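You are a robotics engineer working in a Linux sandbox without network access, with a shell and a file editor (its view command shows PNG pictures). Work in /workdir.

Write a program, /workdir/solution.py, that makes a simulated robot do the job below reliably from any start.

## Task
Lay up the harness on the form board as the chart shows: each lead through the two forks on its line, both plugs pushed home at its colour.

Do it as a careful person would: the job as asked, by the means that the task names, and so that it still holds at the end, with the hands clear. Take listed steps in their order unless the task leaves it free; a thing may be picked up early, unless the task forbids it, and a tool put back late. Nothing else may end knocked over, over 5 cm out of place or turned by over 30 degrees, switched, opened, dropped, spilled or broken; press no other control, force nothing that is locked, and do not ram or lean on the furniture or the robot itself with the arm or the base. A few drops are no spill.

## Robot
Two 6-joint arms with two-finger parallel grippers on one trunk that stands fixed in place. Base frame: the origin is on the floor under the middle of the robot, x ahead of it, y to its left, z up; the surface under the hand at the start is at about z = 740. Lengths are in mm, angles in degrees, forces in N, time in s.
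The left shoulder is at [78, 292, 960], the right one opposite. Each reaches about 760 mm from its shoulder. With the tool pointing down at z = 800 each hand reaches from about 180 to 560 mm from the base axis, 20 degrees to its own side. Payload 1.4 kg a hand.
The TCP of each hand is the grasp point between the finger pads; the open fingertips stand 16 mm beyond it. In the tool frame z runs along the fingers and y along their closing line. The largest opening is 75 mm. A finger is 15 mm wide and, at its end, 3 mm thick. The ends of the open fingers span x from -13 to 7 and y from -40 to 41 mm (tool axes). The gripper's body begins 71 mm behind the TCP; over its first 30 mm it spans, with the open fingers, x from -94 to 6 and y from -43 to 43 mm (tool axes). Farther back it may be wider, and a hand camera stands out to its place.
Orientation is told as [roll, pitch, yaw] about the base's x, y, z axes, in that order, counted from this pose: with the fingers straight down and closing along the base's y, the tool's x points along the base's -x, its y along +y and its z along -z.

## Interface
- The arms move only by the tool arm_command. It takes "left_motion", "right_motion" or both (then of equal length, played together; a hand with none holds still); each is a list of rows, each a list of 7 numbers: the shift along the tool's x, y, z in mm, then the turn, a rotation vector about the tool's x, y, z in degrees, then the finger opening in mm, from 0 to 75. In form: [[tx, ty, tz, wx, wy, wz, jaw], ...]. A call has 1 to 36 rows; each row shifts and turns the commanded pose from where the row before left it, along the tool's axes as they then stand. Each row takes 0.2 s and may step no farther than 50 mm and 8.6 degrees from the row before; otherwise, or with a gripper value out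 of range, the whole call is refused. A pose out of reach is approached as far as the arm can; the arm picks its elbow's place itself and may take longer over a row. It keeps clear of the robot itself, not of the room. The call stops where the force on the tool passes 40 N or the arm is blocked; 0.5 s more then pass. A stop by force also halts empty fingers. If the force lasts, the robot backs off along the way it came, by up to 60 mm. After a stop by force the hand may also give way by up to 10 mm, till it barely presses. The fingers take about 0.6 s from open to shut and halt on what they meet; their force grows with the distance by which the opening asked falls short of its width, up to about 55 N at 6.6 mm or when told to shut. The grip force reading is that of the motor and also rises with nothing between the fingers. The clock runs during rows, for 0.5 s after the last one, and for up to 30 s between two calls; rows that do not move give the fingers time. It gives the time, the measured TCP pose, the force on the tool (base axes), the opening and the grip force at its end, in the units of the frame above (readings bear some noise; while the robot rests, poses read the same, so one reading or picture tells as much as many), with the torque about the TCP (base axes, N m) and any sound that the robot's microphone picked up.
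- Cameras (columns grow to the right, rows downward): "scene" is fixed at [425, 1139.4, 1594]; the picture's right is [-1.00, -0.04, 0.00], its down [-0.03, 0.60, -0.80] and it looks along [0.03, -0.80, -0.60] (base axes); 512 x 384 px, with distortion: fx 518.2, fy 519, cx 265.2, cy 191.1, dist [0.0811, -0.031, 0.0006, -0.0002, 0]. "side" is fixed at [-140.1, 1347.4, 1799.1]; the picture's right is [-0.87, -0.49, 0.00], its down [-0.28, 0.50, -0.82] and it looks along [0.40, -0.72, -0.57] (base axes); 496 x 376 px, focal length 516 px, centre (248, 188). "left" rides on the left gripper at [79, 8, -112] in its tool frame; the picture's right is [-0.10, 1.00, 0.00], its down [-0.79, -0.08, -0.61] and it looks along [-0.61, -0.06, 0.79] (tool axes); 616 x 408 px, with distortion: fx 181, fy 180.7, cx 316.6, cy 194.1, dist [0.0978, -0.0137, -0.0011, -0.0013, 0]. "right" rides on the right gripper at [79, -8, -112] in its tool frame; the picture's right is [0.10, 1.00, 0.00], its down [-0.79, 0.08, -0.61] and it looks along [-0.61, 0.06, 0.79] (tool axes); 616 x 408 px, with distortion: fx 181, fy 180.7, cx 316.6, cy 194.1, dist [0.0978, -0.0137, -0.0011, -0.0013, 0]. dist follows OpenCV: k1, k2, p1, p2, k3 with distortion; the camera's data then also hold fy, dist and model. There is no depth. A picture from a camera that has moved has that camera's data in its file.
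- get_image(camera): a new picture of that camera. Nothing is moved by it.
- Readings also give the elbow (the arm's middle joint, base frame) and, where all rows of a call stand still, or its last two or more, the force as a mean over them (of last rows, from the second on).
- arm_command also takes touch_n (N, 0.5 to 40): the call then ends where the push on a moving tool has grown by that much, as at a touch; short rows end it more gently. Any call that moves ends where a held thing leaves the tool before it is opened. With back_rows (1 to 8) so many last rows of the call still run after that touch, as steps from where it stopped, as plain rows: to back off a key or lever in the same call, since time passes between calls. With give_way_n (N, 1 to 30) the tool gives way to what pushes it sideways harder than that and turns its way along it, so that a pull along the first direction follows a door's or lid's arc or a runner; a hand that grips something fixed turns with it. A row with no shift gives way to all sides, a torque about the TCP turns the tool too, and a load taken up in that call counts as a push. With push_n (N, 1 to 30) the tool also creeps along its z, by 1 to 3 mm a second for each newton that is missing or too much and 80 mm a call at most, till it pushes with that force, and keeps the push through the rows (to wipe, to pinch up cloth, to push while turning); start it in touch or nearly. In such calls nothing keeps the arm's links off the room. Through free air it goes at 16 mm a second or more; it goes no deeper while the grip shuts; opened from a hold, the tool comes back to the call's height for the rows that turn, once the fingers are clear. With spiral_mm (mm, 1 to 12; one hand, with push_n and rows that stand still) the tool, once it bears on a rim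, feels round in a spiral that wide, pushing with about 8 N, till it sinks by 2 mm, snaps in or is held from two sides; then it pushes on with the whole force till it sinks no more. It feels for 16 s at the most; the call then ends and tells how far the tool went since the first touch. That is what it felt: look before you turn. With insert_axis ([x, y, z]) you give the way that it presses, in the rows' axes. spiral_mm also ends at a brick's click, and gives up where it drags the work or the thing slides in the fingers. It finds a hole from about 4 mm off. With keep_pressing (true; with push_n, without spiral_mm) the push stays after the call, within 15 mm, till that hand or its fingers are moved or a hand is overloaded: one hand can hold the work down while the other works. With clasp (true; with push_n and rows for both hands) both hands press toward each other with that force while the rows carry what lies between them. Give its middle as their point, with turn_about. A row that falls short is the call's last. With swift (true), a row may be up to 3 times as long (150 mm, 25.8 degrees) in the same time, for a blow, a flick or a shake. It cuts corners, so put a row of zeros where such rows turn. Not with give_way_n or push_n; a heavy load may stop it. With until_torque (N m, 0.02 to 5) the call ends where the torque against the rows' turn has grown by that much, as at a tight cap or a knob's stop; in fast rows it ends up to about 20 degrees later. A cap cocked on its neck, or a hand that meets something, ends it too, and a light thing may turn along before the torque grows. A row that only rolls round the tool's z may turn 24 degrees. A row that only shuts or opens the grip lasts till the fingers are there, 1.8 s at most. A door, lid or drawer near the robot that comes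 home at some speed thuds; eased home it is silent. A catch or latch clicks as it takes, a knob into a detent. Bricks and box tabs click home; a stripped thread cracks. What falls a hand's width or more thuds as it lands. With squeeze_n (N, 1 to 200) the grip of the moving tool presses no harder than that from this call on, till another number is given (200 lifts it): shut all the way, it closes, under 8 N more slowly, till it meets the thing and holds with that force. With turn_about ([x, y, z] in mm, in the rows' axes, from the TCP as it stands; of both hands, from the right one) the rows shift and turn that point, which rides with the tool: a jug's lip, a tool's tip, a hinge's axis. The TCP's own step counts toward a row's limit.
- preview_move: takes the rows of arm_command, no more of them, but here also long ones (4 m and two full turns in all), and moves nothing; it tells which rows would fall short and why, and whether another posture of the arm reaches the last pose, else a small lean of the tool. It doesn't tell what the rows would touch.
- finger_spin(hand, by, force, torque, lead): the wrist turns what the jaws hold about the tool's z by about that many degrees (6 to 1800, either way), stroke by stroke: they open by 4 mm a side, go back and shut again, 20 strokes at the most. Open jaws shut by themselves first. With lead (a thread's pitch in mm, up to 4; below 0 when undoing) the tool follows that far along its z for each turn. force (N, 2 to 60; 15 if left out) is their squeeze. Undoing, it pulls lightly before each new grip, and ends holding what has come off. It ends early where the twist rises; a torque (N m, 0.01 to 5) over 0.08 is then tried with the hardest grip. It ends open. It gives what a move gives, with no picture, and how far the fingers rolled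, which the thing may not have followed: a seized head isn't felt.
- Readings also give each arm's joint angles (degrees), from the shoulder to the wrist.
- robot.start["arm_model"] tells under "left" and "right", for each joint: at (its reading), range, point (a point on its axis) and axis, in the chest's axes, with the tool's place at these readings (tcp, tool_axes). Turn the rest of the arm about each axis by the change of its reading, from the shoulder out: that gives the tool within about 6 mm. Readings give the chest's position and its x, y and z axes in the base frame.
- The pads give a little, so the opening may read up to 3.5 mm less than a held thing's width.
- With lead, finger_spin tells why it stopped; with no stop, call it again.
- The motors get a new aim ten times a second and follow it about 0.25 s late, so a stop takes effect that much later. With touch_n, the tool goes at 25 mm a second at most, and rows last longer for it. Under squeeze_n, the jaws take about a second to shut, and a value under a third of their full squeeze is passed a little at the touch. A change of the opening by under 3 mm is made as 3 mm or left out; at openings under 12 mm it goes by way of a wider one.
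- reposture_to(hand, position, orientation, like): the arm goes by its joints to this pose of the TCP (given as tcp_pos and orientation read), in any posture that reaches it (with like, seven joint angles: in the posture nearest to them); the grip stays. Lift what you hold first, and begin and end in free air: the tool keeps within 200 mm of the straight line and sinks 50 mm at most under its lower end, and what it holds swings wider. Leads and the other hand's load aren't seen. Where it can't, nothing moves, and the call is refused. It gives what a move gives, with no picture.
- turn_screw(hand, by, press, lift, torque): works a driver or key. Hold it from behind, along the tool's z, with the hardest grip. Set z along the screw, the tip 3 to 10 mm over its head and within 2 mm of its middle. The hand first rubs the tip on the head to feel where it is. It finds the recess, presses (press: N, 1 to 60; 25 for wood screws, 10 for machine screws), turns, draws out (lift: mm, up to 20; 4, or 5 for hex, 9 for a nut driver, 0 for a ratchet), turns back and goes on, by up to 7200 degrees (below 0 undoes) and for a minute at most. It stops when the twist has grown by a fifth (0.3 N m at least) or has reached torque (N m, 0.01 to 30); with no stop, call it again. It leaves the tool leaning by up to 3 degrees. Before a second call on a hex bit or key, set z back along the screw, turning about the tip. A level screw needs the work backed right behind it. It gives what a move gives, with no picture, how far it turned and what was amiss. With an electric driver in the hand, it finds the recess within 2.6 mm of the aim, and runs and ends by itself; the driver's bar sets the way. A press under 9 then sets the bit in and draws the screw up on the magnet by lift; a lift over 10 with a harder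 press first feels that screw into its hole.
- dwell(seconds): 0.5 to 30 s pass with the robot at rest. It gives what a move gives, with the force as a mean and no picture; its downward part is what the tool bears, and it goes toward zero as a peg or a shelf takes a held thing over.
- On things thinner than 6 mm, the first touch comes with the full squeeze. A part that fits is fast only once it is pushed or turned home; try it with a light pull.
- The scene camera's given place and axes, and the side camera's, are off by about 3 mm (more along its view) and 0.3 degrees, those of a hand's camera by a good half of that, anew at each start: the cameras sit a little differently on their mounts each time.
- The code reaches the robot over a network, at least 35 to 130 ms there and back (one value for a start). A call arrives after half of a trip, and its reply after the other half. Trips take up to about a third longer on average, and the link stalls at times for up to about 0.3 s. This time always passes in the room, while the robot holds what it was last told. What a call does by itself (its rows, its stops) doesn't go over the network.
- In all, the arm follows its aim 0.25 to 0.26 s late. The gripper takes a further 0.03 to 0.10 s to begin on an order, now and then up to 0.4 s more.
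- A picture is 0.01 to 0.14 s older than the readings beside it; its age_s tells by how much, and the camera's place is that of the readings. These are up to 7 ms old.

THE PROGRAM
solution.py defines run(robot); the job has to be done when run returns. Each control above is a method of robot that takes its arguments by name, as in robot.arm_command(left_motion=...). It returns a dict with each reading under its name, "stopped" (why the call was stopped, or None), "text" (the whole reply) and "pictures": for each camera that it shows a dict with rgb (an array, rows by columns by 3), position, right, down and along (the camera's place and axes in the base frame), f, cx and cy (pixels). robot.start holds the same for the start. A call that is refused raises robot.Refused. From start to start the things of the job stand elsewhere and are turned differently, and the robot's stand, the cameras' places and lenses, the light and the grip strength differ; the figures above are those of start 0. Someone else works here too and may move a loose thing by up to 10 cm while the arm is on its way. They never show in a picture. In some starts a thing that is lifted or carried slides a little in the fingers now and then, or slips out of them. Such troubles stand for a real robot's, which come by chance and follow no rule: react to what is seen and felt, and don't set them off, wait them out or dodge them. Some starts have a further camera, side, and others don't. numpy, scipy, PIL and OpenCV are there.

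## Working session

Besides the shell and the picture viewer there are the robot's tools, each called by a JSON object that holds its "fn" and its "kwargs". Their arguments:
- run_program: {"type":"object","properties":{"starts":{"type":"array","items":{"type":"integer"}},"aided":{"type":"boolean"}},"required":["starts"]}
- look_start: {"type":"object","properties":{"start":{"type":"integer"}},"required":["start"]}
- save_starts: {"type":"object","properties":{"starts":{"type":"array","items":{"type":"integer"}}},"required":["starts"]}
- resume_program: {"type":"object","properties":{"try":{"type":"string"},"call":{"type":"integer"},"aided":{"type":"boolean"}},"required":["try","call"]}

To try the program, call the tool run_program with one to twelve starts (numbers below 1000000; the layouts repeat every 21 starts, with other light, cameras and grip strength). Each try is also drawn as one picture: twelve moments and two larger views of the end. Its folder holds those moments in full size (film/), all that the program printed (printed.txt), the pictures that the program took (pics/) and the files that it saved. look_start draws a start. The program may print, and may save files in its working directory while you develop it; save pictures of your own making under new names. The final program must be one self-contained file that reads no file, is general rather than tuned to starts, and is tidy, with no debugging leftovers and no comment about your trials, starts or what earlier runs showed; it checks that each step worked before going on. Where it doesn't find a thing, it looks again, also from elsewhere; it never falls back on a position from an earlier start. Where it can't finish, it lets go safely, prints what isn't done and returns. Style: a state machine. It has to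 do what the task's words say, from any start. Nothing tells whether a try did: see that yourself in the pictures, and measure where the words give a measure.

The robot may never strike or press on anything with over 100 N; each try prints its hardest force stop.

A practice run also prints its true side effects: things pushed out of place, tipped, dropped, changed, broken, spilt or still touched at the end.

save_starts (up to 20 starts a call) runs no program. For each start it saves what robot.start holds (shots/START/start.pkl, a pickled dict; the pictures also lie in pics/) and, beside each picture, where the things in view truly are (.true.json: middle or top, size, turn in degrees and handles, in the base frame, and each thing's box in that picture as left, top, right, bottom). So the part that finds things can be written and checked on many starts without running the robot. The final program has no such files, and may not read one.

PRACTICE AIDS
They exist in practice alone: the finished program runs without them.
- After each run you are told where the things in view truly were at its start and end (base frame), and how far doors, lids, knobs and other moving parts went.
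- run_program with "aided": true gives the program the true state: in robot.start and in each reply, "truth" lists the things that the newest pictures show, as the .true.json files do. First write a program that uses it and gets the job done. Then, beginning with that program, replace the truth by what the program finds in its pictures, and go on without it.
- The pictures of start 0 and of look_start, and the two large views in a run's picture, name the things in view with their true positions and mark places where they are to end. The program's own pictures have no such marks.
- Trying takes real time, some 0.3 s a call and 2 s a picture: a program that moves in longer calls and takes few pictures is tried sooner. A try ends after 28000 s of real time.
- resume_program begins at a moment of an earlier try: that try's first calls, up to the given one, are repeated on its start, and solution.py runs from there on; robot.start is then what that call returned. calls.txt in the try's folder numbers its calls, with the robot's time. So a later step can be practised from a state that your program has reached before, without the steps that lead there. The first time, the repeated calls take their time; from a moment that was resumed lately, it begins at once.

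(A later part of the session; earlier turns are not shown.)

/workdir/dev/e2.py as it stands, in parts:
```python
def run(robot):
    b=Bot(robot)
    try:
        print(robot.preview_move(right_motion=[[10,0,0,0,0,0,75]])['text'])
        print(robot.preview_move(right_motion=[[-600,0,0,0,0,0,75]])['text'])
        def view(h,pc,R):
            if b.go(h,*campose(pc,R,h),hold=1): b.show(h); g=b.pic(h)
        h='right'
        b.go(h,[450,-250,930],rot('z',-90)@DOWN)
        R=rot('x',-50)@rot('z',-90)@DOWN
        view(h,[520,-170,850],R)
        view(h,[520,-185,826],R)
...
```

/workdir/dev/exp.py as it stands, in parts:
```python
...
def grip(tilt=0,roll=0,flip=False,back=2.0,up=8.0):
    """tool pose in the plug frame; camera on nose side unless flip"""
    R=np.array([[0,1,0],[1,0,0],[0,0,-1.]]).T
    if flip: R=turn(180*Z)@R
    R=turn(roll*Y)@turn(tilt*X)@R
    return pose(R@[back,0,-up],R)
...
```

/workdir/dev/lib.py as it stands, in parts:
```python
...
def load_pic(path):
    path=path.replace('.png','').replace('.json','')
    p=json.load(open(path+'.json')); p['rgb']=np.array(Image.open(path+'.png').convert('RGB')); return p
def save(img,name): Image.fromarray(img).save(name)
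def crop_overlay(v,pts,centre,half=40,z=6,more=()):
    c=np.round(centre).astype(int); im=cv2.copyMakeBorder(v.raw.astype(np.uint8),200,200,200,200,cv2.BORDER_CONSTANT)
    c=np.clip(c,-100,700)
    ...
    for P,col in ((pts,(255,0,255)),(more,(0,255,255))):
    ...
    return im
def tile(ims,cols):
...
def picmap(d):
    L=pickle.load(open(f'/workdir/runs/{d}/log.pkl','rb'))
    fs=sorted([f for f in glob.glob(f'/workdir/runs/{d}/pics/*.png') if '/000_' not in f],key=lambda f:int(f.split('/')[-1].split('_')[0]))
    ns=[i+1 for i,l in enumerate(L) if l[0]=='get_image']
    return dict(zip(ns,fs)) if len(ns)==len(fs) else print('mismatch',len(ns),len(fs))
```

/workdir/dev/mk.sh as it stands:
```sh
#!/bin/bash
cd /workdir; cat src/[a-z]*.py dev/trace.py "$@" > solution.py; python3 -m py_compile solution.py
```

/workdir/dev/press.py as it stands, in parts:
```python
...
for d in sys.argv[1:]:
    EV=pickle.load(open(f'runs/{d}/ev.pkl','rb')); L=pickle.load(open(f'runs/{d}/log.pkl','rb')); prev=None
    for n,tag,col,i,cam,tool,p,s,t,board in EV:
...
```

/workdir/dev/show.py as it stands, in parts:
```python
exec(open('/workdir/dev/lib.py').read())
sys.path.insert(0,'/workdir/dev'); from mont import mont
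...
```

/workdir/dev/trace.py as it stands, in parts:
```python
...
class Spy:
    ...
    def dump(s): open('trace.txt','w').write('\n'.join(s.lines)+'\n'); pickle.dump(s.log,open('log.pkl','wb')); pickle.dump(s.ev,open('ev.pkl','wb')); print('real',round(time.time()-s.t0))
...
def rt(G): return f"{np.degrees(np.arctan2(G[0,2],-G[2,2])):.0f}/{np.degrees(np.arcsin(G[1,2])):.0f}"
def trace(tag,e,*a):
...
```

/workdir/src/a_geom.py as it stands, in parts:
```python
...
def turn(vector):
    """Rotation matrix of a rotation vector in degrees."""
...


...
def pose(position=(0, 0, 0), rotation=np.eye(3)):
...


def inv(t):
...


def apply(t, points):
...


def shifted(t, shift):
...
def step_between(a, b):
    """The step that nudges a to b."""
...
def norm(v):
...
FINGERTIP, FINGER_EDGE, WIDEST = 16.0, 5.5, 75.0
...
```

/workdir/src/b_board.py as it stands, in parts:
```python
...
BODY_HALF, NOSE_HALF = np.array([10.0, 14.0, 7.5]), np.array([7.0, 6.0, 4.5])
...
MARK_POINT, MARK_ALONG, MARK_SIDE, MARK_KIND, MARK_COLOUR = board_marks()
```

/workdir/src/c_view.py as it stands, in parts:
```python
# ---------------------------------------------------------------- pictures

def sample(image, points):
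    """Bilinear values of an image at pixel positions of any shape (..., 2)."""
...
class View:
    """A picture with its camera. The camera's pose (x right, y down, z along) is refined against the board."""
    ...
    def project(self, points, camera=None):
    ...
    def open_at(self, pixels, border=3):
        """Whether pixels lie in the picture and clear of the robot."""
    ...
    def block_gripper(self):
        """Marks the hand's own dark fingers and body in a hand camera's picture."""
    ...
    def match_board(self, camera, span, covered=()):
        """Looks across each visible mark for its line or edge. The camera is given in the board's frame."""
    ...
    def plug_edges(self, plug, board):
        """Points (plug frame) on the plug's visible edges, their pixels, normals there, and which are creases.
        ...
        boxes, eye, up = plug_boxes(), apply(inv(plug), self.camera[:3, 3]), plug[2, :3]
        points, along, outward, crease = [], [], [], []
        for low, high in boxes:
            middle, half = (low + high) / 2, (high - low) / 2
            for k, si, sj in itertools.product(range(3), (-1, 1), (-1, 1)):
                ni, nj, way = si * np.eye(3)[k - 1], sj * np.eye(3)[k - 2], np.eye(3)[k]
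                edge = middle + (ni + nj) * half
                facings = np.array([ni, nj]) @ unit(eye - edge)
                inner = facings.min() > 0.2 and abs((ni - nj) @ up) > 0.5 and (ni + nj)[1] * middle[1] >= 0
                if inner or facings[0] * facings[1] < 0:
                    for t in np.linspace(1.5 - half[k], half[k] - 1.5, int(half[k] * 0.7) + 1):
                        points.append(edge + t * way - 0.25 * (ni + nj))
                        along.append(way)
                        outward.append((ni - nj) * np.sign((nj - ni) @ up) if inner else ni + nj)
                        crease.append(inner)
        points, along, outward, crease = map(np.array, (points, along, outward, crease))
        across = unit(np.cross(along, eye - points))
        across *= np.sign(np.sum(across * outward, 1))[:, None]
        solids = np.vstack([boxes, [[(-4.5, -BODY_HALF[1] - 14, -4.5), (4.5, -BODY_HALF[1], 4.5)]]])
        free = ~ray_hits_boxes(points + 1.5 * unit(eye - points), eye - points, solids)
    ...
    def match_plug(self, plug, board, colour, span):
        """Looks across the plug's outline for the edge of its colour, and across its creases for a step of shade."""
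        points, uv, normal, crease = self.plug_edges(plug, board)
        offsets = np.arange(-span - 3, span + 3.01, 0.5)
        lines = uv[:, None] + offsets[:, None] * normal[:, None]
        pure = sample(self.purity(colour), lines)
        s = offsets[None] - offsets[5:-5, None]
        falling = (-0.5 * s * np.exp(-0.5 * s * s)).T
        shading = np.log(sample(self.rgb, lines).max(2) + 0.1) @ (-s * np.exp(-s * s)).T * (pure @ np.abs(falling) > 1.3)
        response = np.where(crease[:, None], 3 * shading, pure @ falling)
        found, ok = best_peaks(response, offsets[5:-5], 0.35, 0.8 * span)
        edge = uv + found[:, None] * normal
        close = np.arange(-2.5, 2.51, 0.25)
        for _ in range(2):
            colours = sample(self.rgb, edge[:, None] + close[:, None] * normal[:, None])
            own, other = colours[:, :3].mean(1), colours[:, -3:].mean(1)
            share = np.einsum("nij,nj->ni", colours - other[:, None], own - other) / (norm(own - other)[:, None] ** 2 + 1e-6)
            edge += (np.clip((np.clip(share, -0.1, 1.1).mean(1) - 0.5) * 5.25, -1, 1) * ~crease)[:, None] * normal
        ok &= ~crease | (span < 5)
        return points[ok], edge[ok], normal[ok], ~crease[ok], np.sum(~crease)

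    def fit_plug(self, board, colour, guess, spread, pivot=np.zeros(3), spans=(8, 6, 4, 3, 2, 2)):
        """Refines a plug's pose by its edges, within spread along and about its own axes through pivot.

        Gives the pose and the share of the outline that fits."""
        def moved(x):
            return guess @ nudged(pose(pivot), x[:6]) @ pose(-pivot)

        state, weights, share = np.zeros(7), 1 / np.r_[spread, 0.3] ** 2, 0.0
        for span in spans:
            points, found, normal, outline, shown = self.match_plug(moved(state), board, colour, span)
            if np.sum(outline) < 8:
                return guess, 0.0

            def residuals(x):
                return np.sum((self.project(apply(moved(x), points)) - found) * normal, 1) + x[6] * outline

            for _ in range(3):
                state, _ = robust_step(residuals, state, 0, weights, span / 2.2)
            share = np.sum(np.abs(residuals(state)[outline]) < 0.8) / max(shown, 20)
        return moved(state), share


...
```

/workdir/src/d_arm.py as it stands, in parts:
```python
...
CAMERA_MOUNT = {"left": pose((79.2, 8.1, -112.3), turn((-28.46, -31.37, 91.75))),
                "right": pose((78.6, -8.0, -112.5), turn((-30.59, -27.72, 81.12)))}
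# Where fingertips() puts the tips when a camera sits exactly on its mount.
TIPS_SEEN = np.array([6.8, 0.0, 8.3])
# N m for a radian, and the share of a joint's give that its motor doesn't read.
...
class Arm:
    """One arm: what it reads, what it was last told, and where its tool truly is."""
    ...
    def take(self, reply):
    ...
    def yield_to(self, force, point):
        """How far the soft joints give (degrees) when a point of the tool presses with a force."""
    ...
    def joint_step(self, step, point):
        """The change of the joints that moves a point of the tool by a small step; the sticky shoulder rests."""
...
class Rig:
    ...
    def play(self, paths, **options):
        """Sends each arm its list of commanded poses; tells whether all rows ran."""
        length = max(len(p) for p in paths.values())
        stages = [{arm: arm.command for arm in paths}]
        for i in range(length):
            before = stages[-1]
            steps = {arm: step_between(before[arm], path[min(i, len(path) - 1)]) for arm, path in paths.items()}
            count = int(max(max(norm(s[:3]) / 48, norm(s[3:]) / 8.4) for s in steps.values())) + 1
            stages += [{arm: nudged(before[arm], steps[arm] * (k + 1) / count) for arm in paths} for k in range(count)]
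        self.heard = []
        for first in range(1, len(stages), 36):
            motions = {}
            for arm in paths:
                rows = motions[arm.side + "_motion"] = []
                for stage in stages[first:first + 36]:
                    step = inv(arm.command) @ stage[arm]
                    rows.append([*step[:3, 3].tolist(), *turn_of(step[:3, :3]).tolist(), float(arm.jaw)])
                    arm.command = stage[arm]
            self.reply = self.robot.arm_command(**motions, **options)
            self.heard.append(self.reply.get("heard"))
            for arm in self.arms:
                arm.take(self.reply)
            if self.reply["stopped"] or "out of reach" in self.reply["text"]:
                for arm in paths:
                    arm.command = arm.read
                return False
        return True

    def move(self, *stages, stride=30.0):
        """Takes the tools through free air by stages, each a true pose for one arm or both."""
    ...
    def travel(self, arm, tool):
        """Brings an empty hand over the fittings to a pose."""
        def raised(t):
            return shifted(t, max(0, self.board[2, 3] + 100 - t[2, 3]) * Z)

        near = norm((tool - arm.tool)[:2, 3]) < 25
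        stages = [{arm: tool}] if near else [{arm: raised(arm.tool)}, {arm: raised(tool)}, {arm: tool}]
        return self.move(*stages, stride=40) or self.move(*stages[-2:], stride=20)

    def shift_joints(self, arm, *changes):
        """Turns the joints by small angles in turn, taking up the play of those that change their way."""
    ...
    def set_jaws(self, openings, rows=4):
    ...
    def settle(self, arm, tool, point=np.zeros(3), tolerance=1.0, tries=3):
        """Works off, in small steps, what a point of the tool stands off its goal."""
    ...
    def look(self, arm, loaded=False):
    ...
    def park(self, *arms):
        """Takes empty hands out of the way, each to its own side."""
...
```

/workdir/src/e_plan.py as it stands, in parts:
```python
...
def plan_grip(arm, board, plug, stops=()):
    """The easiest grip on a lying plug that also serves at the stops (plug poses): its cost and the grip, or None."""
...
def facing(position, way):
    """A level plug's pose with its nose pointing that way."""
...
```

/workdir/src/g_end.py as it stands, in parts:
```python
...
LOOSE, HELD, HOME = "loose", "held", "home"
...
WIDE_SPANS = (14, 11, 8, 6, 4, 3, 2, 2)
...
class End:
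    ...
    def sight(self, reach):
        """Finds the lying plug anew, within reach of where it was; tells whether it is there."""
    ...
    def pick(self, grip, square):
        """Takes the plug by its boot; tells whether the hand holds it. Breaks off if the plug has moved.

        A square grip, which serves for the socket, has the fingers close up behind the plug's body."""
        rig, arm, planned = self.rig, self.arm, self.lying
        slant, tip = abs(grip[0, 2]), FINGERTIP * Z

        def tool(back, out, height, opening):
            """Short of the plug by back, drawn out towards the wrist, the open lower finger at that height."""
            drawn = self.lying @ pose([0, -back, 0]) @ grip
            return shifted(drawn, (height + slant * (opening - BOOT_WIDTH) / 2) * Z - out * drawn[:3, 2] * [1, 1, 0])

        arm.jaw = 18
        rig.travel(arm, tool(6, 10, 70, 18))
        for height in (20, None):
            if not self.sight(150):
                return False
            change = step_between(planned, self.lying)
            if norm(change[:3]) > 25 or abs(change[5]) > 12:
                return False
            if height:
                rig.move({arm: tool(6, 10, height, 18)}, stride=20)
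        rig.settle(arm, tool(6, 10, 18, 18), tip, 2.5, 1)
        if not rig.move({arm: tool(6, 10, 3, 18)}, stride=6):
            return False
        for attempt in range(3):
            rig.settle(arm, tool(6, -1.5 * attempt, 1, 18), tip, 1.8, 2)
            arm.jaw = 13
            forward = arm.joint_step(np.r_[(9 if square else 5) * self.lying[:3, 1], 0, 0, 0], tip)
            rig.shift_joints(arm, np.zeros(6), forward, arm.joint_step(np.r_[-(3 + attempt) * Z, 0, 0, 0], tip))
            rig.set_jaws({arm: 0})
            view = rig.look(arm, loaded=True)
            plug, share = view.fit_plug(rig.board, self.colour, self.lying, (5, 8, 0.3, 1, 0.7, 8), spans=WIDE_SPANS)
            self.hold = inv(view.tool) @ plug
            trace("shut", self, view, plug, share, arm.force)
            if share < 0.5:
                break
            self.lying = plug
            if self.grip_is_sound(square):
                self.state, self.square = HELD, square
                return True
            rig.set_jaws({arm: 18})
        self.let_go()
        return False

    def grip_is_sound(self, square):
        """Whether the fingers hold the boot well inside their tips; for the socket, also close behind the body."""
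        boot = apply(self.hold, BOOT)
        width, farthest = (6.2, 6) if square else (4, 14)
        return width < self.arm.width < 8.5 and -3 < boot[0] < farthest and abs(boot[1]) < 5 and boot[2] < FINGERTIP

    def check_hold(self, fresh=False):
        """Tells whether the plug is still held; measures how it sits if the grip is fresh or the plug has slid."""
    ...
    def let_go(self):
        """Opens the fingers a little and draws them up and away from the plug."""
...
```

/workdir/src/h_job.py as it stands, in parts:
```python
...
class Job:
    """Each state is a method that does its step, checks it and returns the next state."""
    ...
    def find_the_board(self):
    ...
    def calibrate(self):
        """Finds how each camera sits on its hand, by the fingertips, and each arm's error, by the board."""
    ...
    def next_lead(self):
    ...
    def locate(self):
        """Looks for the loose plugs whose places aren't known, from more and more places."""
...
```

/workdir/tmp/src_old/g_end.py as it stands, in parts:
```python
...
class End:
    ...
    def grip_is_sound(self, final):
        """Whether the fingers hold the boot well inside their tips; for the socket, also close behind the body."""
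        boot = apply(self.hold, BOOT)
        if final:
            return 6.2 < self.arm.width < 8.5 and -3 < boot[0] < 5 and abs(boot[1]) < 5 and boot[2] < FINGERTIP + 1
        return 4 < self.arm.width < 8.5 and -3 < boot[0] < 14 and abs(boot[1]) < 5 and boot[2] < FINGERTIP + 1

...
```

```bash
cd /workdir; python3 - <<'E'
p='src/g_end.py'; s=open(p).read()
a=s.index("        rig, arm, planned = self.rig, self.arm, self.lying"); b=s.index("    def grip_is_sound")
s=s[:a]+'''        rig, arm, planned = self.rig, self.arm, self.lying
        slant, tip = abs(grip[0, 2]), FINGERTIP * Z
        sideways = np.sign(grip[0, 2]) * X

        def tool(height):
            """Behind the plug's body and drawn back towards the wrist, the open lower finger at that height."""
            return shifted(self.lying @ pose(-6 * Y - 8 * slant * sideways) @ grip, (height + 5 * slant) * Z)

        def step(shift):
            return arm.joint_step(np.r_[self.lying[:3, :3] @ shift, 0, 0, 0], tip)

        arm.jaw = 17
        for height in (70, 20)[int(norm((arm.tool - tool(40))[:3, 3]) < 40):]:
            if not (rig.travel(arm, tool(height)) and self.sight(150)):
                return False
            change = step_between(planned, self.lying)
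            if norm(change[:3]) > 25 or abs(change[5]) > 12:
                return False
        rig.settle(arm, tool(18), tip, 2.5, 1)
        if not rig.move({arm: tool(3)}, stride=6):
            return False
        rig.settle(arm, tool(2), tip, 1.8, 2)
        trace("low", self, (self.lying[:3, :3].T @ (apply(arm.tool, tip) - apply(tool(2), tip))))
        arm.jaw = 13
        if slant < 0.3:
            rig.shift_joints(arm, step(8 * slant * sideways), step(9 * Y), step(-4 * Z))
        else:
            friction = arm.yield_to(1.2 * self.lying[:3, 1], tip)
            rig.shift_joints(arm, step(4 * Y), step(-7 * Z), step(5 * Y + (8 * slant + 5) * sideways) + friction, step(-3 * Z))
        rig.set_jaws({arm: 0})
        view = rig.look(arm, loaded=True)
        plug, share = view.fit_plug(rig.board, self.colour, self.lying, (6, 8, 0.5, 2, 0.7, 8), spans=WIDE_SPANS)
        self.hold = inv(view.tool) @ plug
        trace("shut", self, view, plug, share, arm.force)
        self.lying = plug
        if share > 0.35 and self.grip_is_sound(square):
            self.state, self.square = HELD, square
        else:
            self.let_go()
        return self.state == HELD

'''+s[b:]
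s=s.replace("abs(boot[1]) < 5 and boot[2] < FINGERTIP\n","abs(boot[1]) < 5 and boot[2] < FINGERTIP + 1\n")
open(p,'w').write(s)
p='src/d_arm.py'; s=open(p).read()
s=s.replace("TIPS_SEEN = np.array([6.8, 0.0, 8.3])","TIPS_SEEN = np.array([6.5, 0.0, 9.0])")
s=s.replace("return self.move(*stages, stride=40) or self.move(*stages[-2:], stride=20)","return self.move(*stages, stride=20 if near else 40)")
open(p,'w').write(s)
E
cat > dev/e20.py <<'E'


def run(robot):
    robot=Spy(robot); job=Job(robot); rig=job.rig
    try:
        job.find_the_board(); job.calibrate()
        for col in ('blue','yellow'):
            job.waiting=[col]; job.next_lead(); job.locate()
            for e in job.ends[::-1]:
                for k in range(3):
                    if e.lying is None: break
                    plan=plan_grip(e.arm,rig.board,e.lying)
                    trace("plan", e, False, plan and (round(plan[0]), rt(plan[1])))
                    if not plan: break
                    if e.pick(plan[1],False):
                        rig.move({e.arm:shifted(e.arm.tool,15*Z)},stride=8); e.check_hold(True)
                        rig.move({e.arm:shifted(e.arm.tool,-13*Z)},stride=8); e.lying=pose(np.r_[e.plug[:2,3],747.5],facing(X,e.plug[:3,1])[:3,:3]); e.let_go(); e.state=LOOSE
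                rig.park(e.arm)
    finally: robot.dump()
E
bash dev/mk.sh dev/e20.py
cat > tmp/b.py <<'E'
exec(open('dev/lib.py').read())
d='020_start6'; M=picmap(d); ims=[]
for n in (127,134,438,445):
    k=min(M,key=lambda m:abs(m-n)); ims.append(load_pic(M[k])['rgb'][60:330,130:490])
save(cv2.resize(tile(ims,2),None,fx=1.5,fy=1.5),'tmp/m.png')
E
python3 tmp/b.py; sed -n '/^123 plan/,/^141/p' runs/020_start6/trace.txt | sed 's/  */ /g; s/\[ /[/g' | cut -c1-130
```

```text
123 plan gB True (0, '0/0')
125 sight gB (148, 191) 0.81 err [0.7 2.7 0.5] y-0 p-0
127 sight gB (138, 220) 0.73 err [1.5 1.5 0.4] y-1 p-1
127 ~ [10.4 8.7 -1.3 1.6 -1.2 -0.9]
129 ~ [-0.3 5.5 -9.5 1.6 0.1 0.2]
130 ~ [-0.4 5.7 -8.6 1.7 1.3 0.2]
134 shut gB (127, 196) 0.69 boot [0.1 -7.1 20.6] [-3.2 -2.2 0.9] w 0.0 err [1.8 2.7 0.3] y-0 p-3 [-4.8 3.8 18. ]
135 ~ [-0.4 8.2 -8.2 1.9 4.9 -1.1]
136 ~ [-1.8 7.2 -8.8 2.1 0.2 0.1]
140 shut gB (120, 170) 0.73 boot [-0.7 -6. 20.3] [-2.1 -2.7 -1. ] w 0.0 err [1.3 2.9 0.2] y0 p-3 [-3. 2.7 16.1]
141 ~ [-1.2 9.5 -7.8 2.3 3.6 1.1]
```

View /workdir/tmp/m.png

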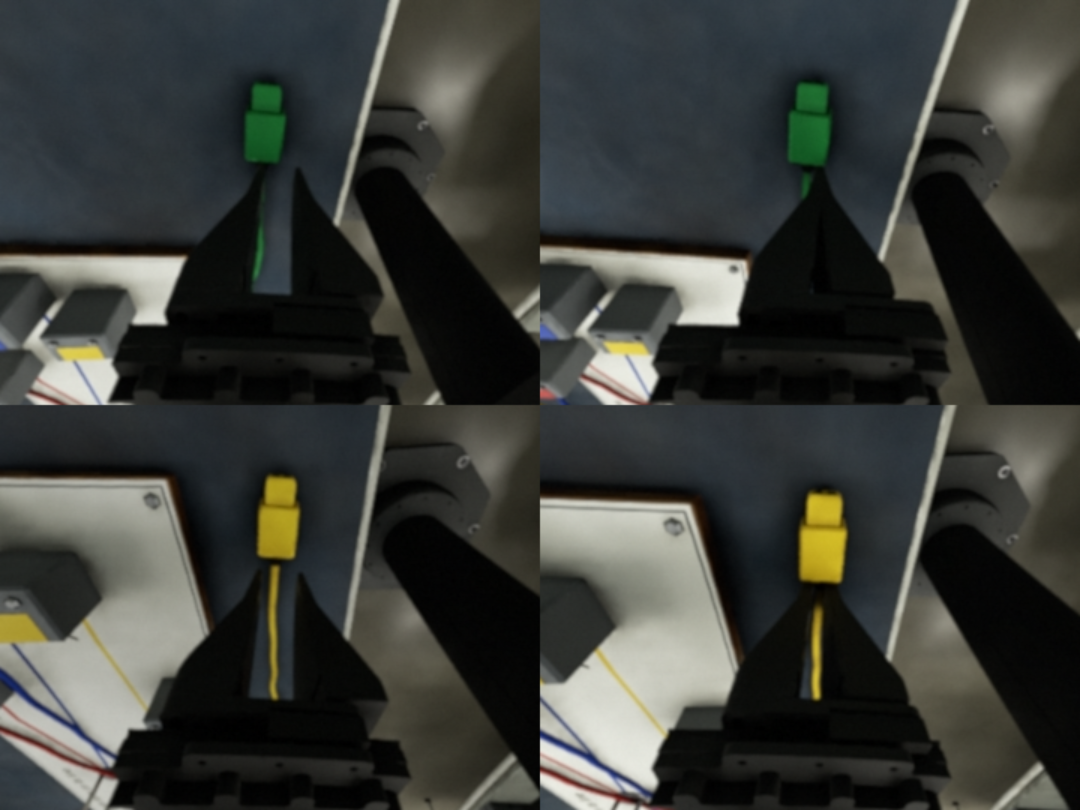

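```bash
cd /workdir; cat > tmp/b.py <<'E'
exec(open('dev/lib.py').read())
np.set_printoptions(precision=1)
d='020_start6'; M=picmap(d); EV=pickle.load(open(f'runs/{d}/ev.pkl','rb'))
C={int(l.split()[0]):l[l.index('('):l.index(')')+1] for l in open(f'runs/{d}/trace.txt') if ' (' in l and 'err' in l}
for n,tag,col,i,cam,tool,p,s,t,board in EV:
    if i==1 and (n<165 or 400<n<460) and tag!='nose':
        v=View(load_pic(M[n])); read=v.camera@inv(CAMERA_MOUNT['right'])
        print(n,tag,C.get(n),read[:3,3].round(),step_between(read,tool),round(s,2))
E
python3 tmp/b.py
```

```text
13 sight (136, 249) [ 350. -103.  832.] [-3.4 -2.7 -3.3  1.9  1.8 -3.3] 0.92
15 sight (118, 224) [352. -99. 785.] [-3.4 -2.7 -3.3  1.9  1.8 -3.3] 0.87
22 shut (113, 233) [ 363. -101.  765.] [-3.1 -1.9 -2.5  2.1  1.7 -3.2] 0.35
26 sight (129, 246) [352. -96. 834.] [-3.3 -2.7 -3.3  1.9  1.7 -3.3] 0.86
28 sight (125, 225) [ 357. -100.  783.] [-6.2 -8.3 -7.7  2.6  2.  -2.9] 0.71
34 shut (117, 209) [ 361. -110.  766.] [-5.9 -8.3 -7.6  2.8  1.8 -2.9] 0.77
47 hold (111, 193) [ 361. -109.  905.] [-5.1 -7.3 -8.5  2.6  1.9 -3.2] 0.9
50 hold (158, 188) [ 608. -230.  906.] [-5.  -5.3 -6.9  3.5  1.5 -2.7] 0.87
86 hold (111, 128) [ 604. -103.  791.] [ -3.6 -10.   -9.4   3.1   1.9  -3. ] 0.71
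103 hold (118, 141) [ 609. -112.  797.] [-4.7 -6.3 -9.7  3.1  1.8 -2.7] 0.65
117 seated (145, 206) [ 621. -181.  861.] [-5.4 -6.  -4.3  2.2  2.8 -3.2] 0.0
125 sight (148, 191) [ 369. -414.  843.] [-2.7 -0.6 -3.6  2.1 -0.3 -4.4] 0.81
127 sight (138, 220) [ 374. -410.  780.] [-2.8 -3.8 -3.2  2.1 -0.1 -4.4] 0.73
134 shut (127, 196) [ 378. -411.  770.] [-2.1 -1.6 -1.4  2.  -0.1 -4.3] 0.69
140 shut (120, 170) [ 382. -414.  770.] [-2.4 -1.8 -1.4  2.  -0.1 -4.3] 0.73
146 shut (123, 181) [ 384. -416.  770.] [-2.4 -1.4 -1.2  2.  -0.1 -4.4] 0.74
151 sight (113, 135) [ 393. -412.  833.] [-2.6 -1.  -3.   2.  -0.1 -4.4] 0.89
153 sight (114, 149) [ 385. -418.  783.] [-1.7 -1.1 -3.   1.9 -0.  -4.4] 0.78
160 shut (114, 168) [ 391. -421.  761.] [-1.6 -0.8 -2.6  2.2  0.  -4.3] 0.0
164 sight (112, 131) [ 393. -413.  834.] [-3.1 -2.8 -3.6  2.  -0.  -4.7] 0.91
404 sight (38, 43) [ 737. -168.  832.] [ -0.4 -10.2  -8.4   4.6   0.5  -0.8] 0.76
406 sight (26, 28) [ 735. -129.  787.] [ -0.2 -11.4  -9.4   4.    0.8  -0.8] 0.76
413 shut (18, 19) [ 742. -129.  767.] [ -0.4 -11.6  -9.4   3.9   0.9  -0.9] 0.8
427 hold (16, 16) [ 739. -122.  893.] [ 0.8 -8.7 -9.   4.1  0.7  0.4] 0.82
430 hold (154, 220) [ 366. -246.  913.] [-1.4 -5.6 -6.7  3.9  1.6 -1.5] 0.92
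436 sight (185, 233) [ 382. -266.  820.] [-5.8 -4.3 -2.9  1.6  0.8 -4.5] 0.9
438 sight (139, 175) [ 377. -279.  783.] [-5.8 -4.4 -2.6  1.7  0.8 -4.4] 0.56
444 shut (114, 184) [ 376. -285.  758.] [-6.  -4.  -2.6  1.9  0.8 -4.4] 0.46
448 sight (138, 169) [ 379. -275.  830.] [-5.4 -4.9 -3.4  1.9  0.8 -4.6] 0.59
450 sight (140, 186) [ 372. -284.  780.] [-5.8 -3.8 -2.7  1.8  0.7 -4.5] 0.51
456 shut (120, 209) [ 374. -289.  757.] [-5.8 -4.  -2.6  1.8  0.7 -4.5] 0.49
```

```bash
cd /workdir; cat > dev/ov.py <<'E'
exec(open('/workdir/dev/lib.py').read())
d=sys.argv[1]; M=picmap(d); EV={e[0]:e for e in pickle.load(open(f'/workdir/runs/{d}/ev.pkl','rb'))}; ims=[]
for n in map(int,sys.argv[2:]):
    _,tag,col,i,cam,tool,p,s,t,board=EV[n]; v=View(load_pic(M[n])); v.block_gripper(); v.camera=cam
    c=inv(board)@cam; index,found,normal,shown=v.match_board(c,2.5); r=np.sum((v.project(MARK_POINT[index],c)-found)*normal,1)
    z=2; im=cv2.resize(v.raw.astype(np.uint8),None,fx=z,fy=z,interpolation=cv2.INTER_CUBIC); uv=v.project(MARK_POINT,c)
    for k in np.flatnonzero(v.open_at(uv)):
        colr=(255,0,255) if k not in index else (0,255,0) if abs(r[list(index).index(k)])<.7 else (0,255,255)
        cv2.circle(im,tuple(int(x*16) for x in (uv[k]+.5)*z-.5),22,colr,-1,cv2.LINE_AA,4)
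    print(n,v.white,{kind:(int(np.sum(MARK_KIND[index]==kind)),round(float(np.mean(r[MARK_KIND[index]==kind])),2),round(float(np.std(r[MARK_KIND[index]==kind])),2)) for kind in set(MARK_KIND[index].tolist())})
    ims.append(im[250:])
save(tile(ims,1),'/workdir/tmp/m.png')
E
python3 dev/ov.py 020_start6 26 450
```

```text
26 [217. 218. 210.] {'rim': (17, 2.01, 0.81), 'foot': (3, 0.78, 0.67), 'label': (9, 2.09, 0.12), 'line': (9, -1.85, 0.16)}
450 [207. 208. 198.] {'rim': (64, -0.0, 0.2), 'label': (68, 0.07, 0.3), 'foot': (2, 1.02, 0.52), 'line': (12, -0.04, 0.69)}
```

View /workdir/tmp/m.png

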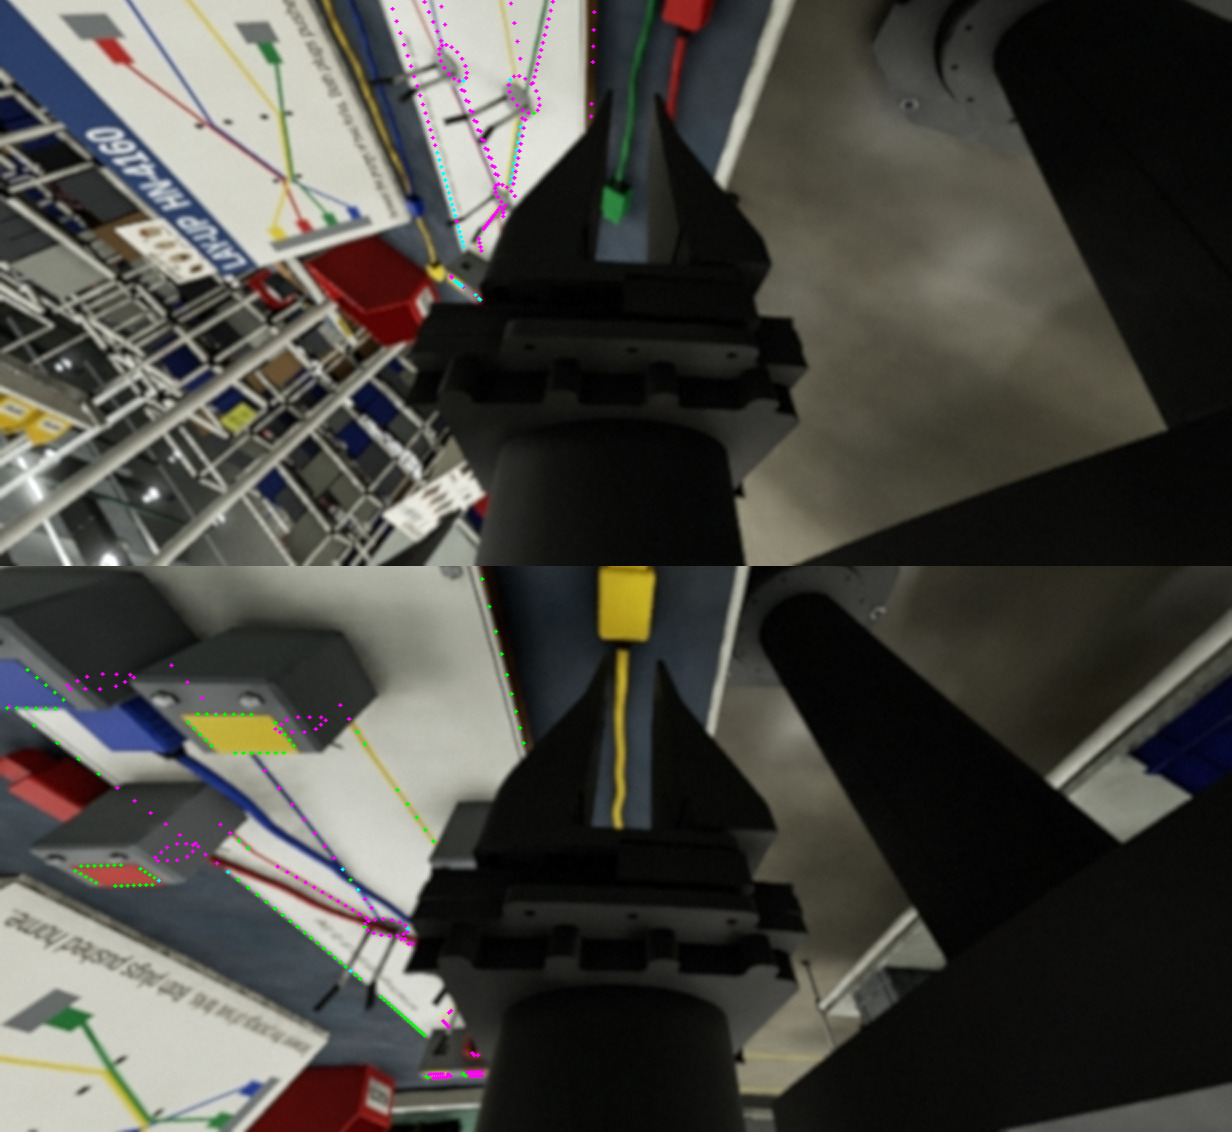

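```bash
cd /workdir; cat > tmp/b.py <<'E'
exec(open('dev/lib.py').read())
np.set_printoptions(precision=1)
d='020_start6'; L=pickle.load(open(f'runs/{d}/log.pkl','rb')); st=pickle.load(open('shots/6/start.pkl','rb')); a=Arm('right',st); last=None
for n,(name,kw,r) in enumerate(L,1):
    if name!='arm_command': continue
    for row in kw.get('right_motion',[]): a.command=a.command@pose(row[:3],turn(row[3:6]))
    a.take(r)
    if r['stopped'] and 'right_motion' in kw: a.command=a.read; print(n,r['text'][:330].replace('\n',' | '))
    if 'right_motion' in kw and (100<n<131 or n in (14,27,150,152,435,437)): print(n,step_between(a.read,a.command),(a.aim-a.q),a.force)
# plug fit in the blurred picture
M=picmap(d); EV={e[0]:e for e in pickle.load(open(f'runs/{d}/ev.pkl','rb'))}
for n in (438,444,450):
    _,tag,col,i,cam,tool,p,s,t,board=EV[n]; v=View(load_pic(M[n])); v.block_gripper(); v.camera=cam
    pts,found,normal,outline,shown=v.match_plug(p,board,col,2); r=np.sum((v.project(apply(p,pts))-found)*normal,1)
    print(n,shown,outline.sum(),r[outline].mean().round(2),r[outline].std().round(2))
E
python3 tmp/b.py
```

```text
14 [-1.1 -1.8 -3.3 -0.5 -0.3 -0.4] [ 0.3  0.7  0.3 -0.6  0.7  0.4] [ 0.1 -1.5  0.4]
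27 [ 2.1 -0.3 -2.6  0.1 -0.6 -0.7] [-0.1  0.8 -0.  -1.1  0.5  0.4] [-0.6 -0.9  0.5]
102 [ 0.8 -4.8 -3.4 -0.4  0.2 -0.6] [-0.4  0.5 -0.2  0.1  0.4  0. ] [-1.4  0.5  0.3]
104 [-3.   0.6 -6.1  0.2  0.8  0.4] [-0.1  0.6  0.1  0.1 -0.6 -0.3] [-4.9 -0.4 -0.1]
105 [-3.7  1.1 -5.5  0.3  0.9  0.7] [ 0.   0.6  0.1  0.4 -0.5 -0.5] [-0.8 -0.8 -0.5]
107 [ -4.2 -12.6 -14.5  -2.5   1.4  -1.2] [-0.5  0.8  0.9  0.3  2.2  0. ] [1.2 1.8 2.1]
109 time: 203.6 | left_tcp_pos: [555.5, 219.9, 787.2] | left_orientation: [7.1, 6.0, -95.8] | left_contact_force: [-0.2, -1.0, -0.4] | left_torque: [-0.04, 0.01, -0.02] | left_gripper_width: 2.7 | left_grip_force: 50.5 | left_joint angles: [16.5, 57.5, 0.0, 65.1, 51.5, 97.2, -80.0] | left_elbow: [293.0, 231.0, 1101.9] | right_tcp_pos: [628.2, -147.8,
109 [0. 0. 0. 0. 0. 0.] [ 0.  -0.   0.1 -0.1  0.1  0. ] [0.4 2.5 0.1]
110 [ 1.1 16.  13.7  3.5 -1.4  1.8] [ 0.6 -1.3  0.7 -1.4 -3.3  0. ] [-1.1  0.3 -0.1]
115 [ 0.8 17.  13.5  3.6 -1.3  1.9] [ 0.7 -1.3  0.7 -1.4 -3.5  0. ] [ 0.4 -0.1 -0.6]
116 [ 3.5 18.4 11.7  4.1 -1.5  2.2] [ 0.5 -0.4 -0.8 -0.9 -4.1 -0.4] [ 0.2  0.1 -1. ]
119 [ 0.6  2.2 -3.9  4.  -1.5  2.4] [-1.4 -2.3  3.1 -3.2 -3.8 -3.7] [0.3 0.5 0.1]
124 [ 10.9  13.8 -20.8   4.8  -1.1   2.5] [ 0.1  3.1  0.4 -3.8 -5.  -2.3] [1.1 0.5 1.5]
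126 [ 19.3  17.6 -16.8   4.5  -2.3   2. ] [ 1.   3.4 -1.6 -3.3 -4.8 -0.9] [-1.3  0.6 -0.7]
128 [ 17.4  18.5 -16.8   4.6  -1.7   1.9] [ 1.2  3.5 -1.8 -2.8 -4.8 -0.7] [0.  0.9 1.1]
129 [ 10.6  20.2 -25.8   4.8  -0.7   2.1] [ 1.2  4.6 -1.  -3.6 -4.9 -0.8] [-2.   1.1  6.3]
130 [  9.3  24.1 -32.7   6.6  -1.2   3. ] [ 0.8  5.3  0.1 -5.4 -6.8 -1.8] [-0.2  2.  13.7]
150 [ 10.8  12.3 -17.7   4.7  -0.5   1.6] [-0.1  3.5 -1.3 -1.6 -4.8 -1.7] [-1.1 -0.7  0. ]
152 [ 11.7  16.8 -21.3   4.5  -1.1   2. ] [ 0.9  3.9 -0.9 -3.  -4.6 -1.3] [0.3 0.3 0.4]
388 time: 712.0 | left_tcp_pos: [483.7, 254.3, 819.0] | left_orientation: [42.7, -22.6, -105.9] | left_contact_force: [-0.1, -0.5, 0.5] | left_mean force: [-1.09, -1.97, -0.23] | left_torque: [-0.04, 0.01, -0.06] | left_gripper_width: 2.7 | left_grip_force: 51.1 | left_joint angles: [1.5, 21.4, 0.0, 135.2, -17.5, 63.8, -85.5] | left_elbow: [175.9, 29
435 [ 5.8  0.6 -7.9  3.9 -0.5  2.5] [-1.9  0.2  0.9 -2.6 -3.7 -4.4] [-0.8 -0.4  0.4]
437 [ 6.2  2.2 -9.2  3.8 -0.6  1.6] [-1.6  0.8  0.6 -2.9 -3.6 -3.2] [-0.2  0.8 -0.5]
438 59 35 -0.3 0.37
444 57 31 -0.2 0.51
450 59 32 -0.16 0.39
```

```bash
cd /workdir; cat > dev/pov.py <<'E'
exec(open('/workdir/dev/lib.py').read())
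ims=[]
for a in sys.argv[1:]:
    d,n=a.split(':'); n=int(n); M=picmap(d); EV={e[0]:e for e in pickle.load(open(f'/workdir/runs/{d}/ev.pkl','rb'))}
    _,tag,col,i,cam,tool,p,s,t,board=EV[n]; v=View(load_pic(M[n])); v.block_gripper(); v.camera=cam
    pts,uv,nrm,cr=v.plug_edges(p,board); m=v.match_plug(p,board,col,2)
    ims.append(crop_overlay(v,uv,v.project(p[:3,3]),45,4,m[1]))
save(tile(ims,min(4,len(ims))),'/workdir/tmp/m.png')
E
python3 dev/pov.py 020_start6:438 020_start6:444 020_start6:22
```

```text
(no output)
```

View /workdir/tmp/m.png

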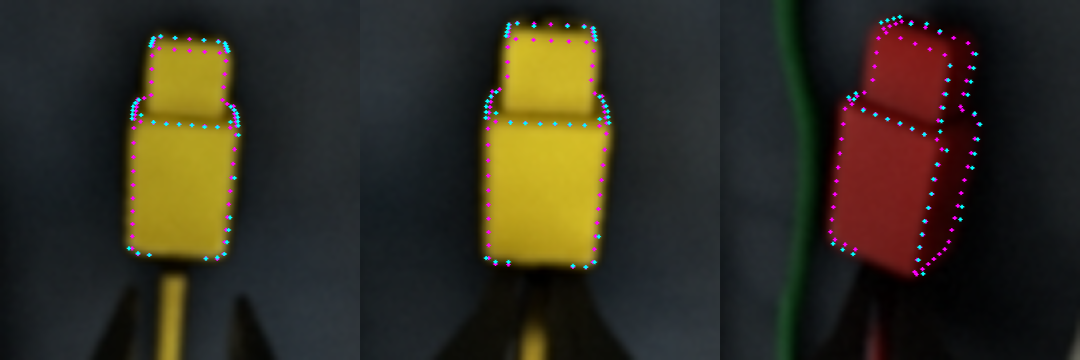

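```bash
cd /workdir; python3 - <<'E'
p='src/c_view.py'; s=open(p).read()
s=s.replace("""        close = np.arange(-2.5, 2.51, 0.25)
        for _ in range(2):
            colours = sample(self.rgb, edge[:, None] + close[:, None] * normal[:, None])""","""        close = np.arange(-2.5, 2.51, 0.25)
        for _ in range(ITER):
            colours = sample(self.rgb, edge[:, None] + close[:, None] * normal[:, None]) ** GAMMA""")
s=s.replace("np.r_[spread, 0.3] ** 2","np.r_[spread, BIAS] ** 2")
s=s.replace("        points, uv, normal, crease = self.plug_edges(plug, board)\n","        points, uv, normal, crease = self.plug_edges(plug, board)\n        uv, span = uv + OUT * normal * ~crease[:, None], span + MORE\n")
s=s.replace("# ---------------------------------------------------------------- pictures\n","# ---------------------------------------------------------------- pictures\nITER,GAMMA,BIAS,OUT,MORE=2,1,.3,0,0\n")
open(p,'w').write(s)
E
cat > dev/bench.py <<'E'
exec(open('/workdir/dev/lib.py').read())
D={}
for d in sorted(glob.glob('/workdir/runs/020_*')):
    d=d.split('/')[-1]; M=picmap(d); EV=pickle.load(open(f'/workdir/runs/{d}/ev.pkl','rb'))
    for k,e in enumerate(EV):
        n,tag,col,i,cam,tool,p,s,t,board=e
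        if tag=='sight' and t and tool[2,3]<800 and abs(t['tilt']-90)<2 and t['centre'][2]<748 and t['centre'][0]<430 and len(D.setdefault((d,i),[]))<4:
            v=View(load_pic(M[n])); v.block_gripper(); v.camera=cam; D[d,i].append((v,e))
for ITER,GAMMA,BIAS,OUT,MORE in eval(sys.argv[1]):
    out=[];S=[];A=[];P=[]
    for key,L in D.items():
        z=[]
        for v,(n,tag,col,i,cam,tool,p,s,t,board) in L:
            q,share=v.fit_plug(board,col,p,(3,3,5,6,2,3)); z.append(q[2,3]-747.5); S.append(share); P.append(np.degrees(np.arcsin(q[2,1])))
        out.append(np.mean(z)); A+=z
    print((ITER,GAMMA,BIAS,OUT,MORE),np.round(out,1),'z %.2f+-%.2f pitch %.1f+-%.1f share %.2f min %.2f'%(np.mean(A),np.std(A),np.mean(P),np.std(P),np.mean(S),np.min(S)))
E
python3 dev/bench.py "[(2,1,.3,0,0),(2,1,.3,.7,.5),(3,1,.3,.7,.5),(3,1.5,.3,.7,.5),(3,2.2,.3,.7,.5),(3,1,1,.7,.5),(3,2.2,1,.7,.5),(3,1.5,.1,.7,.5)]"
```

```text
(2, 1, 0.3, 0, 0) [-3.3 -1.4 -3.8 -0.1 -3.3 -2.6 -3.4 -2.9 -3.9 -3.4 -1.8  0.9] z -2.50+-2.37 pitch 0.7+-4.4 share 0.87 min 0.67
(2, 1, 0.3, 0.7, 0.5) [-3.6 -1.4 -3.7  0.3 -2.5 -2.6 -3.4 -4.  -3.9 -3.6 -2.2  0.9] z -2.57+-2.39 pitch 0.2+-4.2 share 0.90 min 0.77
(3, 1, 0.3, 0.7, 0.5) [-3.1 -3.  -3.9  0.3 -2.6 -3.  -3.6 -2.6 -4.1 -4.  -1.9 -0.1] z -2.69+-2.18 pitch -0.2+-3.8 share 0.89 min 0.75
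(3, 1.5, 0.3, 0.7, 0.5) [-4.4 -1.6 -4.5 -1.4 -3.3 -4.2 -4.1 -2.1 -4.8 -3.7 -3.4 -0.4] z -3.28+-2.16 pitch -0.9+-2.7 share 0.86 min 0.67
(3, 2.2, 0.3, 0.7, 0.5) [-6.1 -1.9 -5.8 -3.2 -5.1 -3.5 -3.4 -6.  -5.7 -5.1 -5.3 -3.7] z -4.67+-2.16 pitch -0.2+-2.6 share 0.87 min 0.64
(3, 1, 1, 0.7, 0.5) [-5.4 -7.8 -2.7 -1.3 -3.5 -5.  -5.  -4.4 -4.4 -1.5 -6.9 -3.3] z -4.39+-2.78 pitch -0.8+-2.6 share 0.92 min 0.75
(3, 2.2, 1, 0.7, 0.5) [-5.8 -2.5 -3.3 -3.9 -4.3 -6.3 -4.9 -6.9 -4.6 -2.4 -7.  -3.6] z -4.75+-2.69 pitch -1.0+-2.7 share 0.86 min 0.64
(3, 1.5, 0.1, 0.7, 0.5) [-3.5 -1.8 -5.  -0.6 -2.5 -3.4 -1.8 -2.2 -4.7 -4.6 -0.4  0.7] z -2.44+-2.60 pitch 0.6+-4.8 share 0.86 min 0.63
```

```bash
cd /workdir; cat > tmp/b.py <<'E'
import sys; sys.argv=['','[]']
exec(open('/workdir/dev/bench.py').read())
for ITER,GAMMA,BIAS,OUT,MORE in [(3,1,.01,.7,.5),(3,2.2,.01,.7,.5)]:
  G={}
  for key,L in D.items():
    for v,(n,tag,col,i,cam,tool,p,s,t,board) in L:
        p=p.copy(); p[2,3]=747.5
        q,share=v.fit_plug(board,col,p,(3,3,.01,.01,.01,3))
        pts,found,normal,outline,shown=v.match_plug(q,board,col,2); r=-np.sum((v.project(apply(q,pts))-found)*normal,1)*norm(q[:3,3]-cam[:3,3])/181
        for P,x,o in zip(pts,r,outline):
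            box=int(P[1]>14); h=(BODY_HALF,NOSE_HALF)[box]; c=P-[0,20*box,0]; on=np.abs(np.abs(c)-h)<.3
            G.setdefault(('bn'[box],'x' if on[0] else '',('y+' if c[1]>0 else 'y-') if on[1] else '',('z+' if c[2]>0 else 'z-') if on[2] else '','out' if o else 'crease'),[]).append(x)
  print(GAMMA,'; '.join(f"{''.join(k)} {len(x)} {np.median(x):.2f}+-{np.std(x):.2f}" for k,x in sorted(G.items()) if len(x)>15))
E
python3 tmp/b.py; python3 - <<'E'
import json
J=json.load(open('/workdir/shots/0/pics/000_scene.true.json')); print([t for t in (J['things'] if isinstance(J,dict) else J) if t['name']=='red plug'][0])
E
```

```text
1 by+z+crease 202 0.10+-0.67; by+z-out 26 -0.00+-0.64; by-z+out 113 -0.51+-0.50; bxz+crease 66 0.29+-0.71; bxz+out 470 0.20+-0.37; bxz-out 80 0.04+-0.20; bxy+out 250 -0.05+-0.72; bxy-out 48 -0.34+-0.43; ny+z+crease 64 1.82+-0.58; ny+z-out 140 -0.64+-0.67; nxz+crease 40 0.08+-0.60; nxz+out 166 0.58+-0.38; nxz-out 40 0.17+-0.44; nxy+out 151 -0.38+-0.50
2.2 by+z+crease 190 0.28+-0.69; by+z-out 22 -0.32+-0.66; by-z+out 113 -1.27+-0.61; bxz+crease 60 0.28+-0.65; bxz+out 470 -0.12+-0.41; bxz-out 77 -0.31+-0.34; bxy+out 250 -0.25+-0.86; bxy-out 46 -1.28+-0.77; ny+z+crease 44 1.60+-0.67; ny+z-out 140 -0.59+-0.77; nxz+crease 40 0.31+-0.39; nxz+out 161 0.26+-0.27; nxz-out 39 -0.11+-0.80; nxy+out 148 -0.44+-0.55
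{'name': 'red plug', 'centre': [416.0, 424.0, 747.0], 'size': [20.0, 15.0, 48.0], 'yaw': -8.0, 'tilt': 90, 'foot_top_z': [740.0, 755.0], 'box': [279, 302, 291, 323]}
```

```bash
cd /workdir; python3 - <<'E'
p='src/c_view.py'; s=open(p).read()
s=s.replace("""                inner = facings.min() > 0.2 and abs((ni - nj) @ up) > 0.5 and (ni + nj)[1] * middle[1] >= 0
""","""                inner = facings.min() > 0.2 and abs((ni - nj) @ up) > 0.5 and (ni + nj)[1] * middle[1] == 0
""")
s=s.replace("edge + t * way - 0.25 * (ni + nj)","edge + t * way - (ni + nj) * (0.1, 0.7, 0.25)")
open(p,'w').write(s)
E
python3 dev/bench.py "[(2,1,.3,.7,.5),(3,1,.3,.7,.5),(3,1.5,.3,.7,.5),(3,2.2,.3,.7,.5),(3,1,1,.7,.5),(3,1.5,1,.7,.5),(3,1.5,.1,.7,.5)]"
```

```text
(2, 1, 0.3, 0.7, 0.5) [-0.8  2.  -1.3  2.9  0.5  1.6  0.7  0.6 -0.3 -0.3  1.8  4. ] z 0.87+-1.74 pitch -1.0+-2.3 share 0.97 min 0.85
(3, 1, 0.3, 0.7, 0.5) [-1.   1.7 -1.3  2.4  0.3  1.3  0.7  0.5 -0.5 -0.9  1.2  2.5] z 0.51+-1.57 pitch -1.1+-2.3 share 0.97 min 0.88
(3, 1.5, 0.3, 0.7, 0.5) [-1.9  0.6 -2.   1.  -0.6  0.5 -0.2 -0.4 -1.5 -2.4  0.   0. ] z -0.63+-1.40 pitch -0.9+-2.1 share 0.97 min 0.87
(3, 2.2, 0.3, 0.7, 0.5) [-2.9 -0.9 -2.6 -0.7 -1.7 -1.3 -1.3 -1.3 -2.9 -2.8 -1.4 -2.1] z -1.84+-1.26 pitch -1.2+-2.4 share 0.96 min 0.87
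(3, 1, 1, 0.7, 0.5) [-1.9  0.9 -1.5 -0.  -0.3  0.7 -0.7  0.3 -0.3  0.6 -0.3 -0.5] z -0.30+-1.25 pitch -0.8+-2.2 share 0.97 min 0.90
(3, 1.5, 1, 0.7, 0.5) [-2.1  0.4 -1.5 -0.7 -0.5  0.4 -0.7  0.  -0.3  0.7 -0.5 -1.1] z -0.51+-1.32 pitch -0.8+-2.3 share 0.97 min 0.85
(3, 1.5, 0.1, 0.7, 0.5) [-1.8  0.6 -2.5  1.7 -0.7  0.4  0.1 -0.5 -2.2 -2.9  0.4  0.6] z -0.60+-1.80 pitch -1.0+-2.3 share 0.96 min 0.87
```

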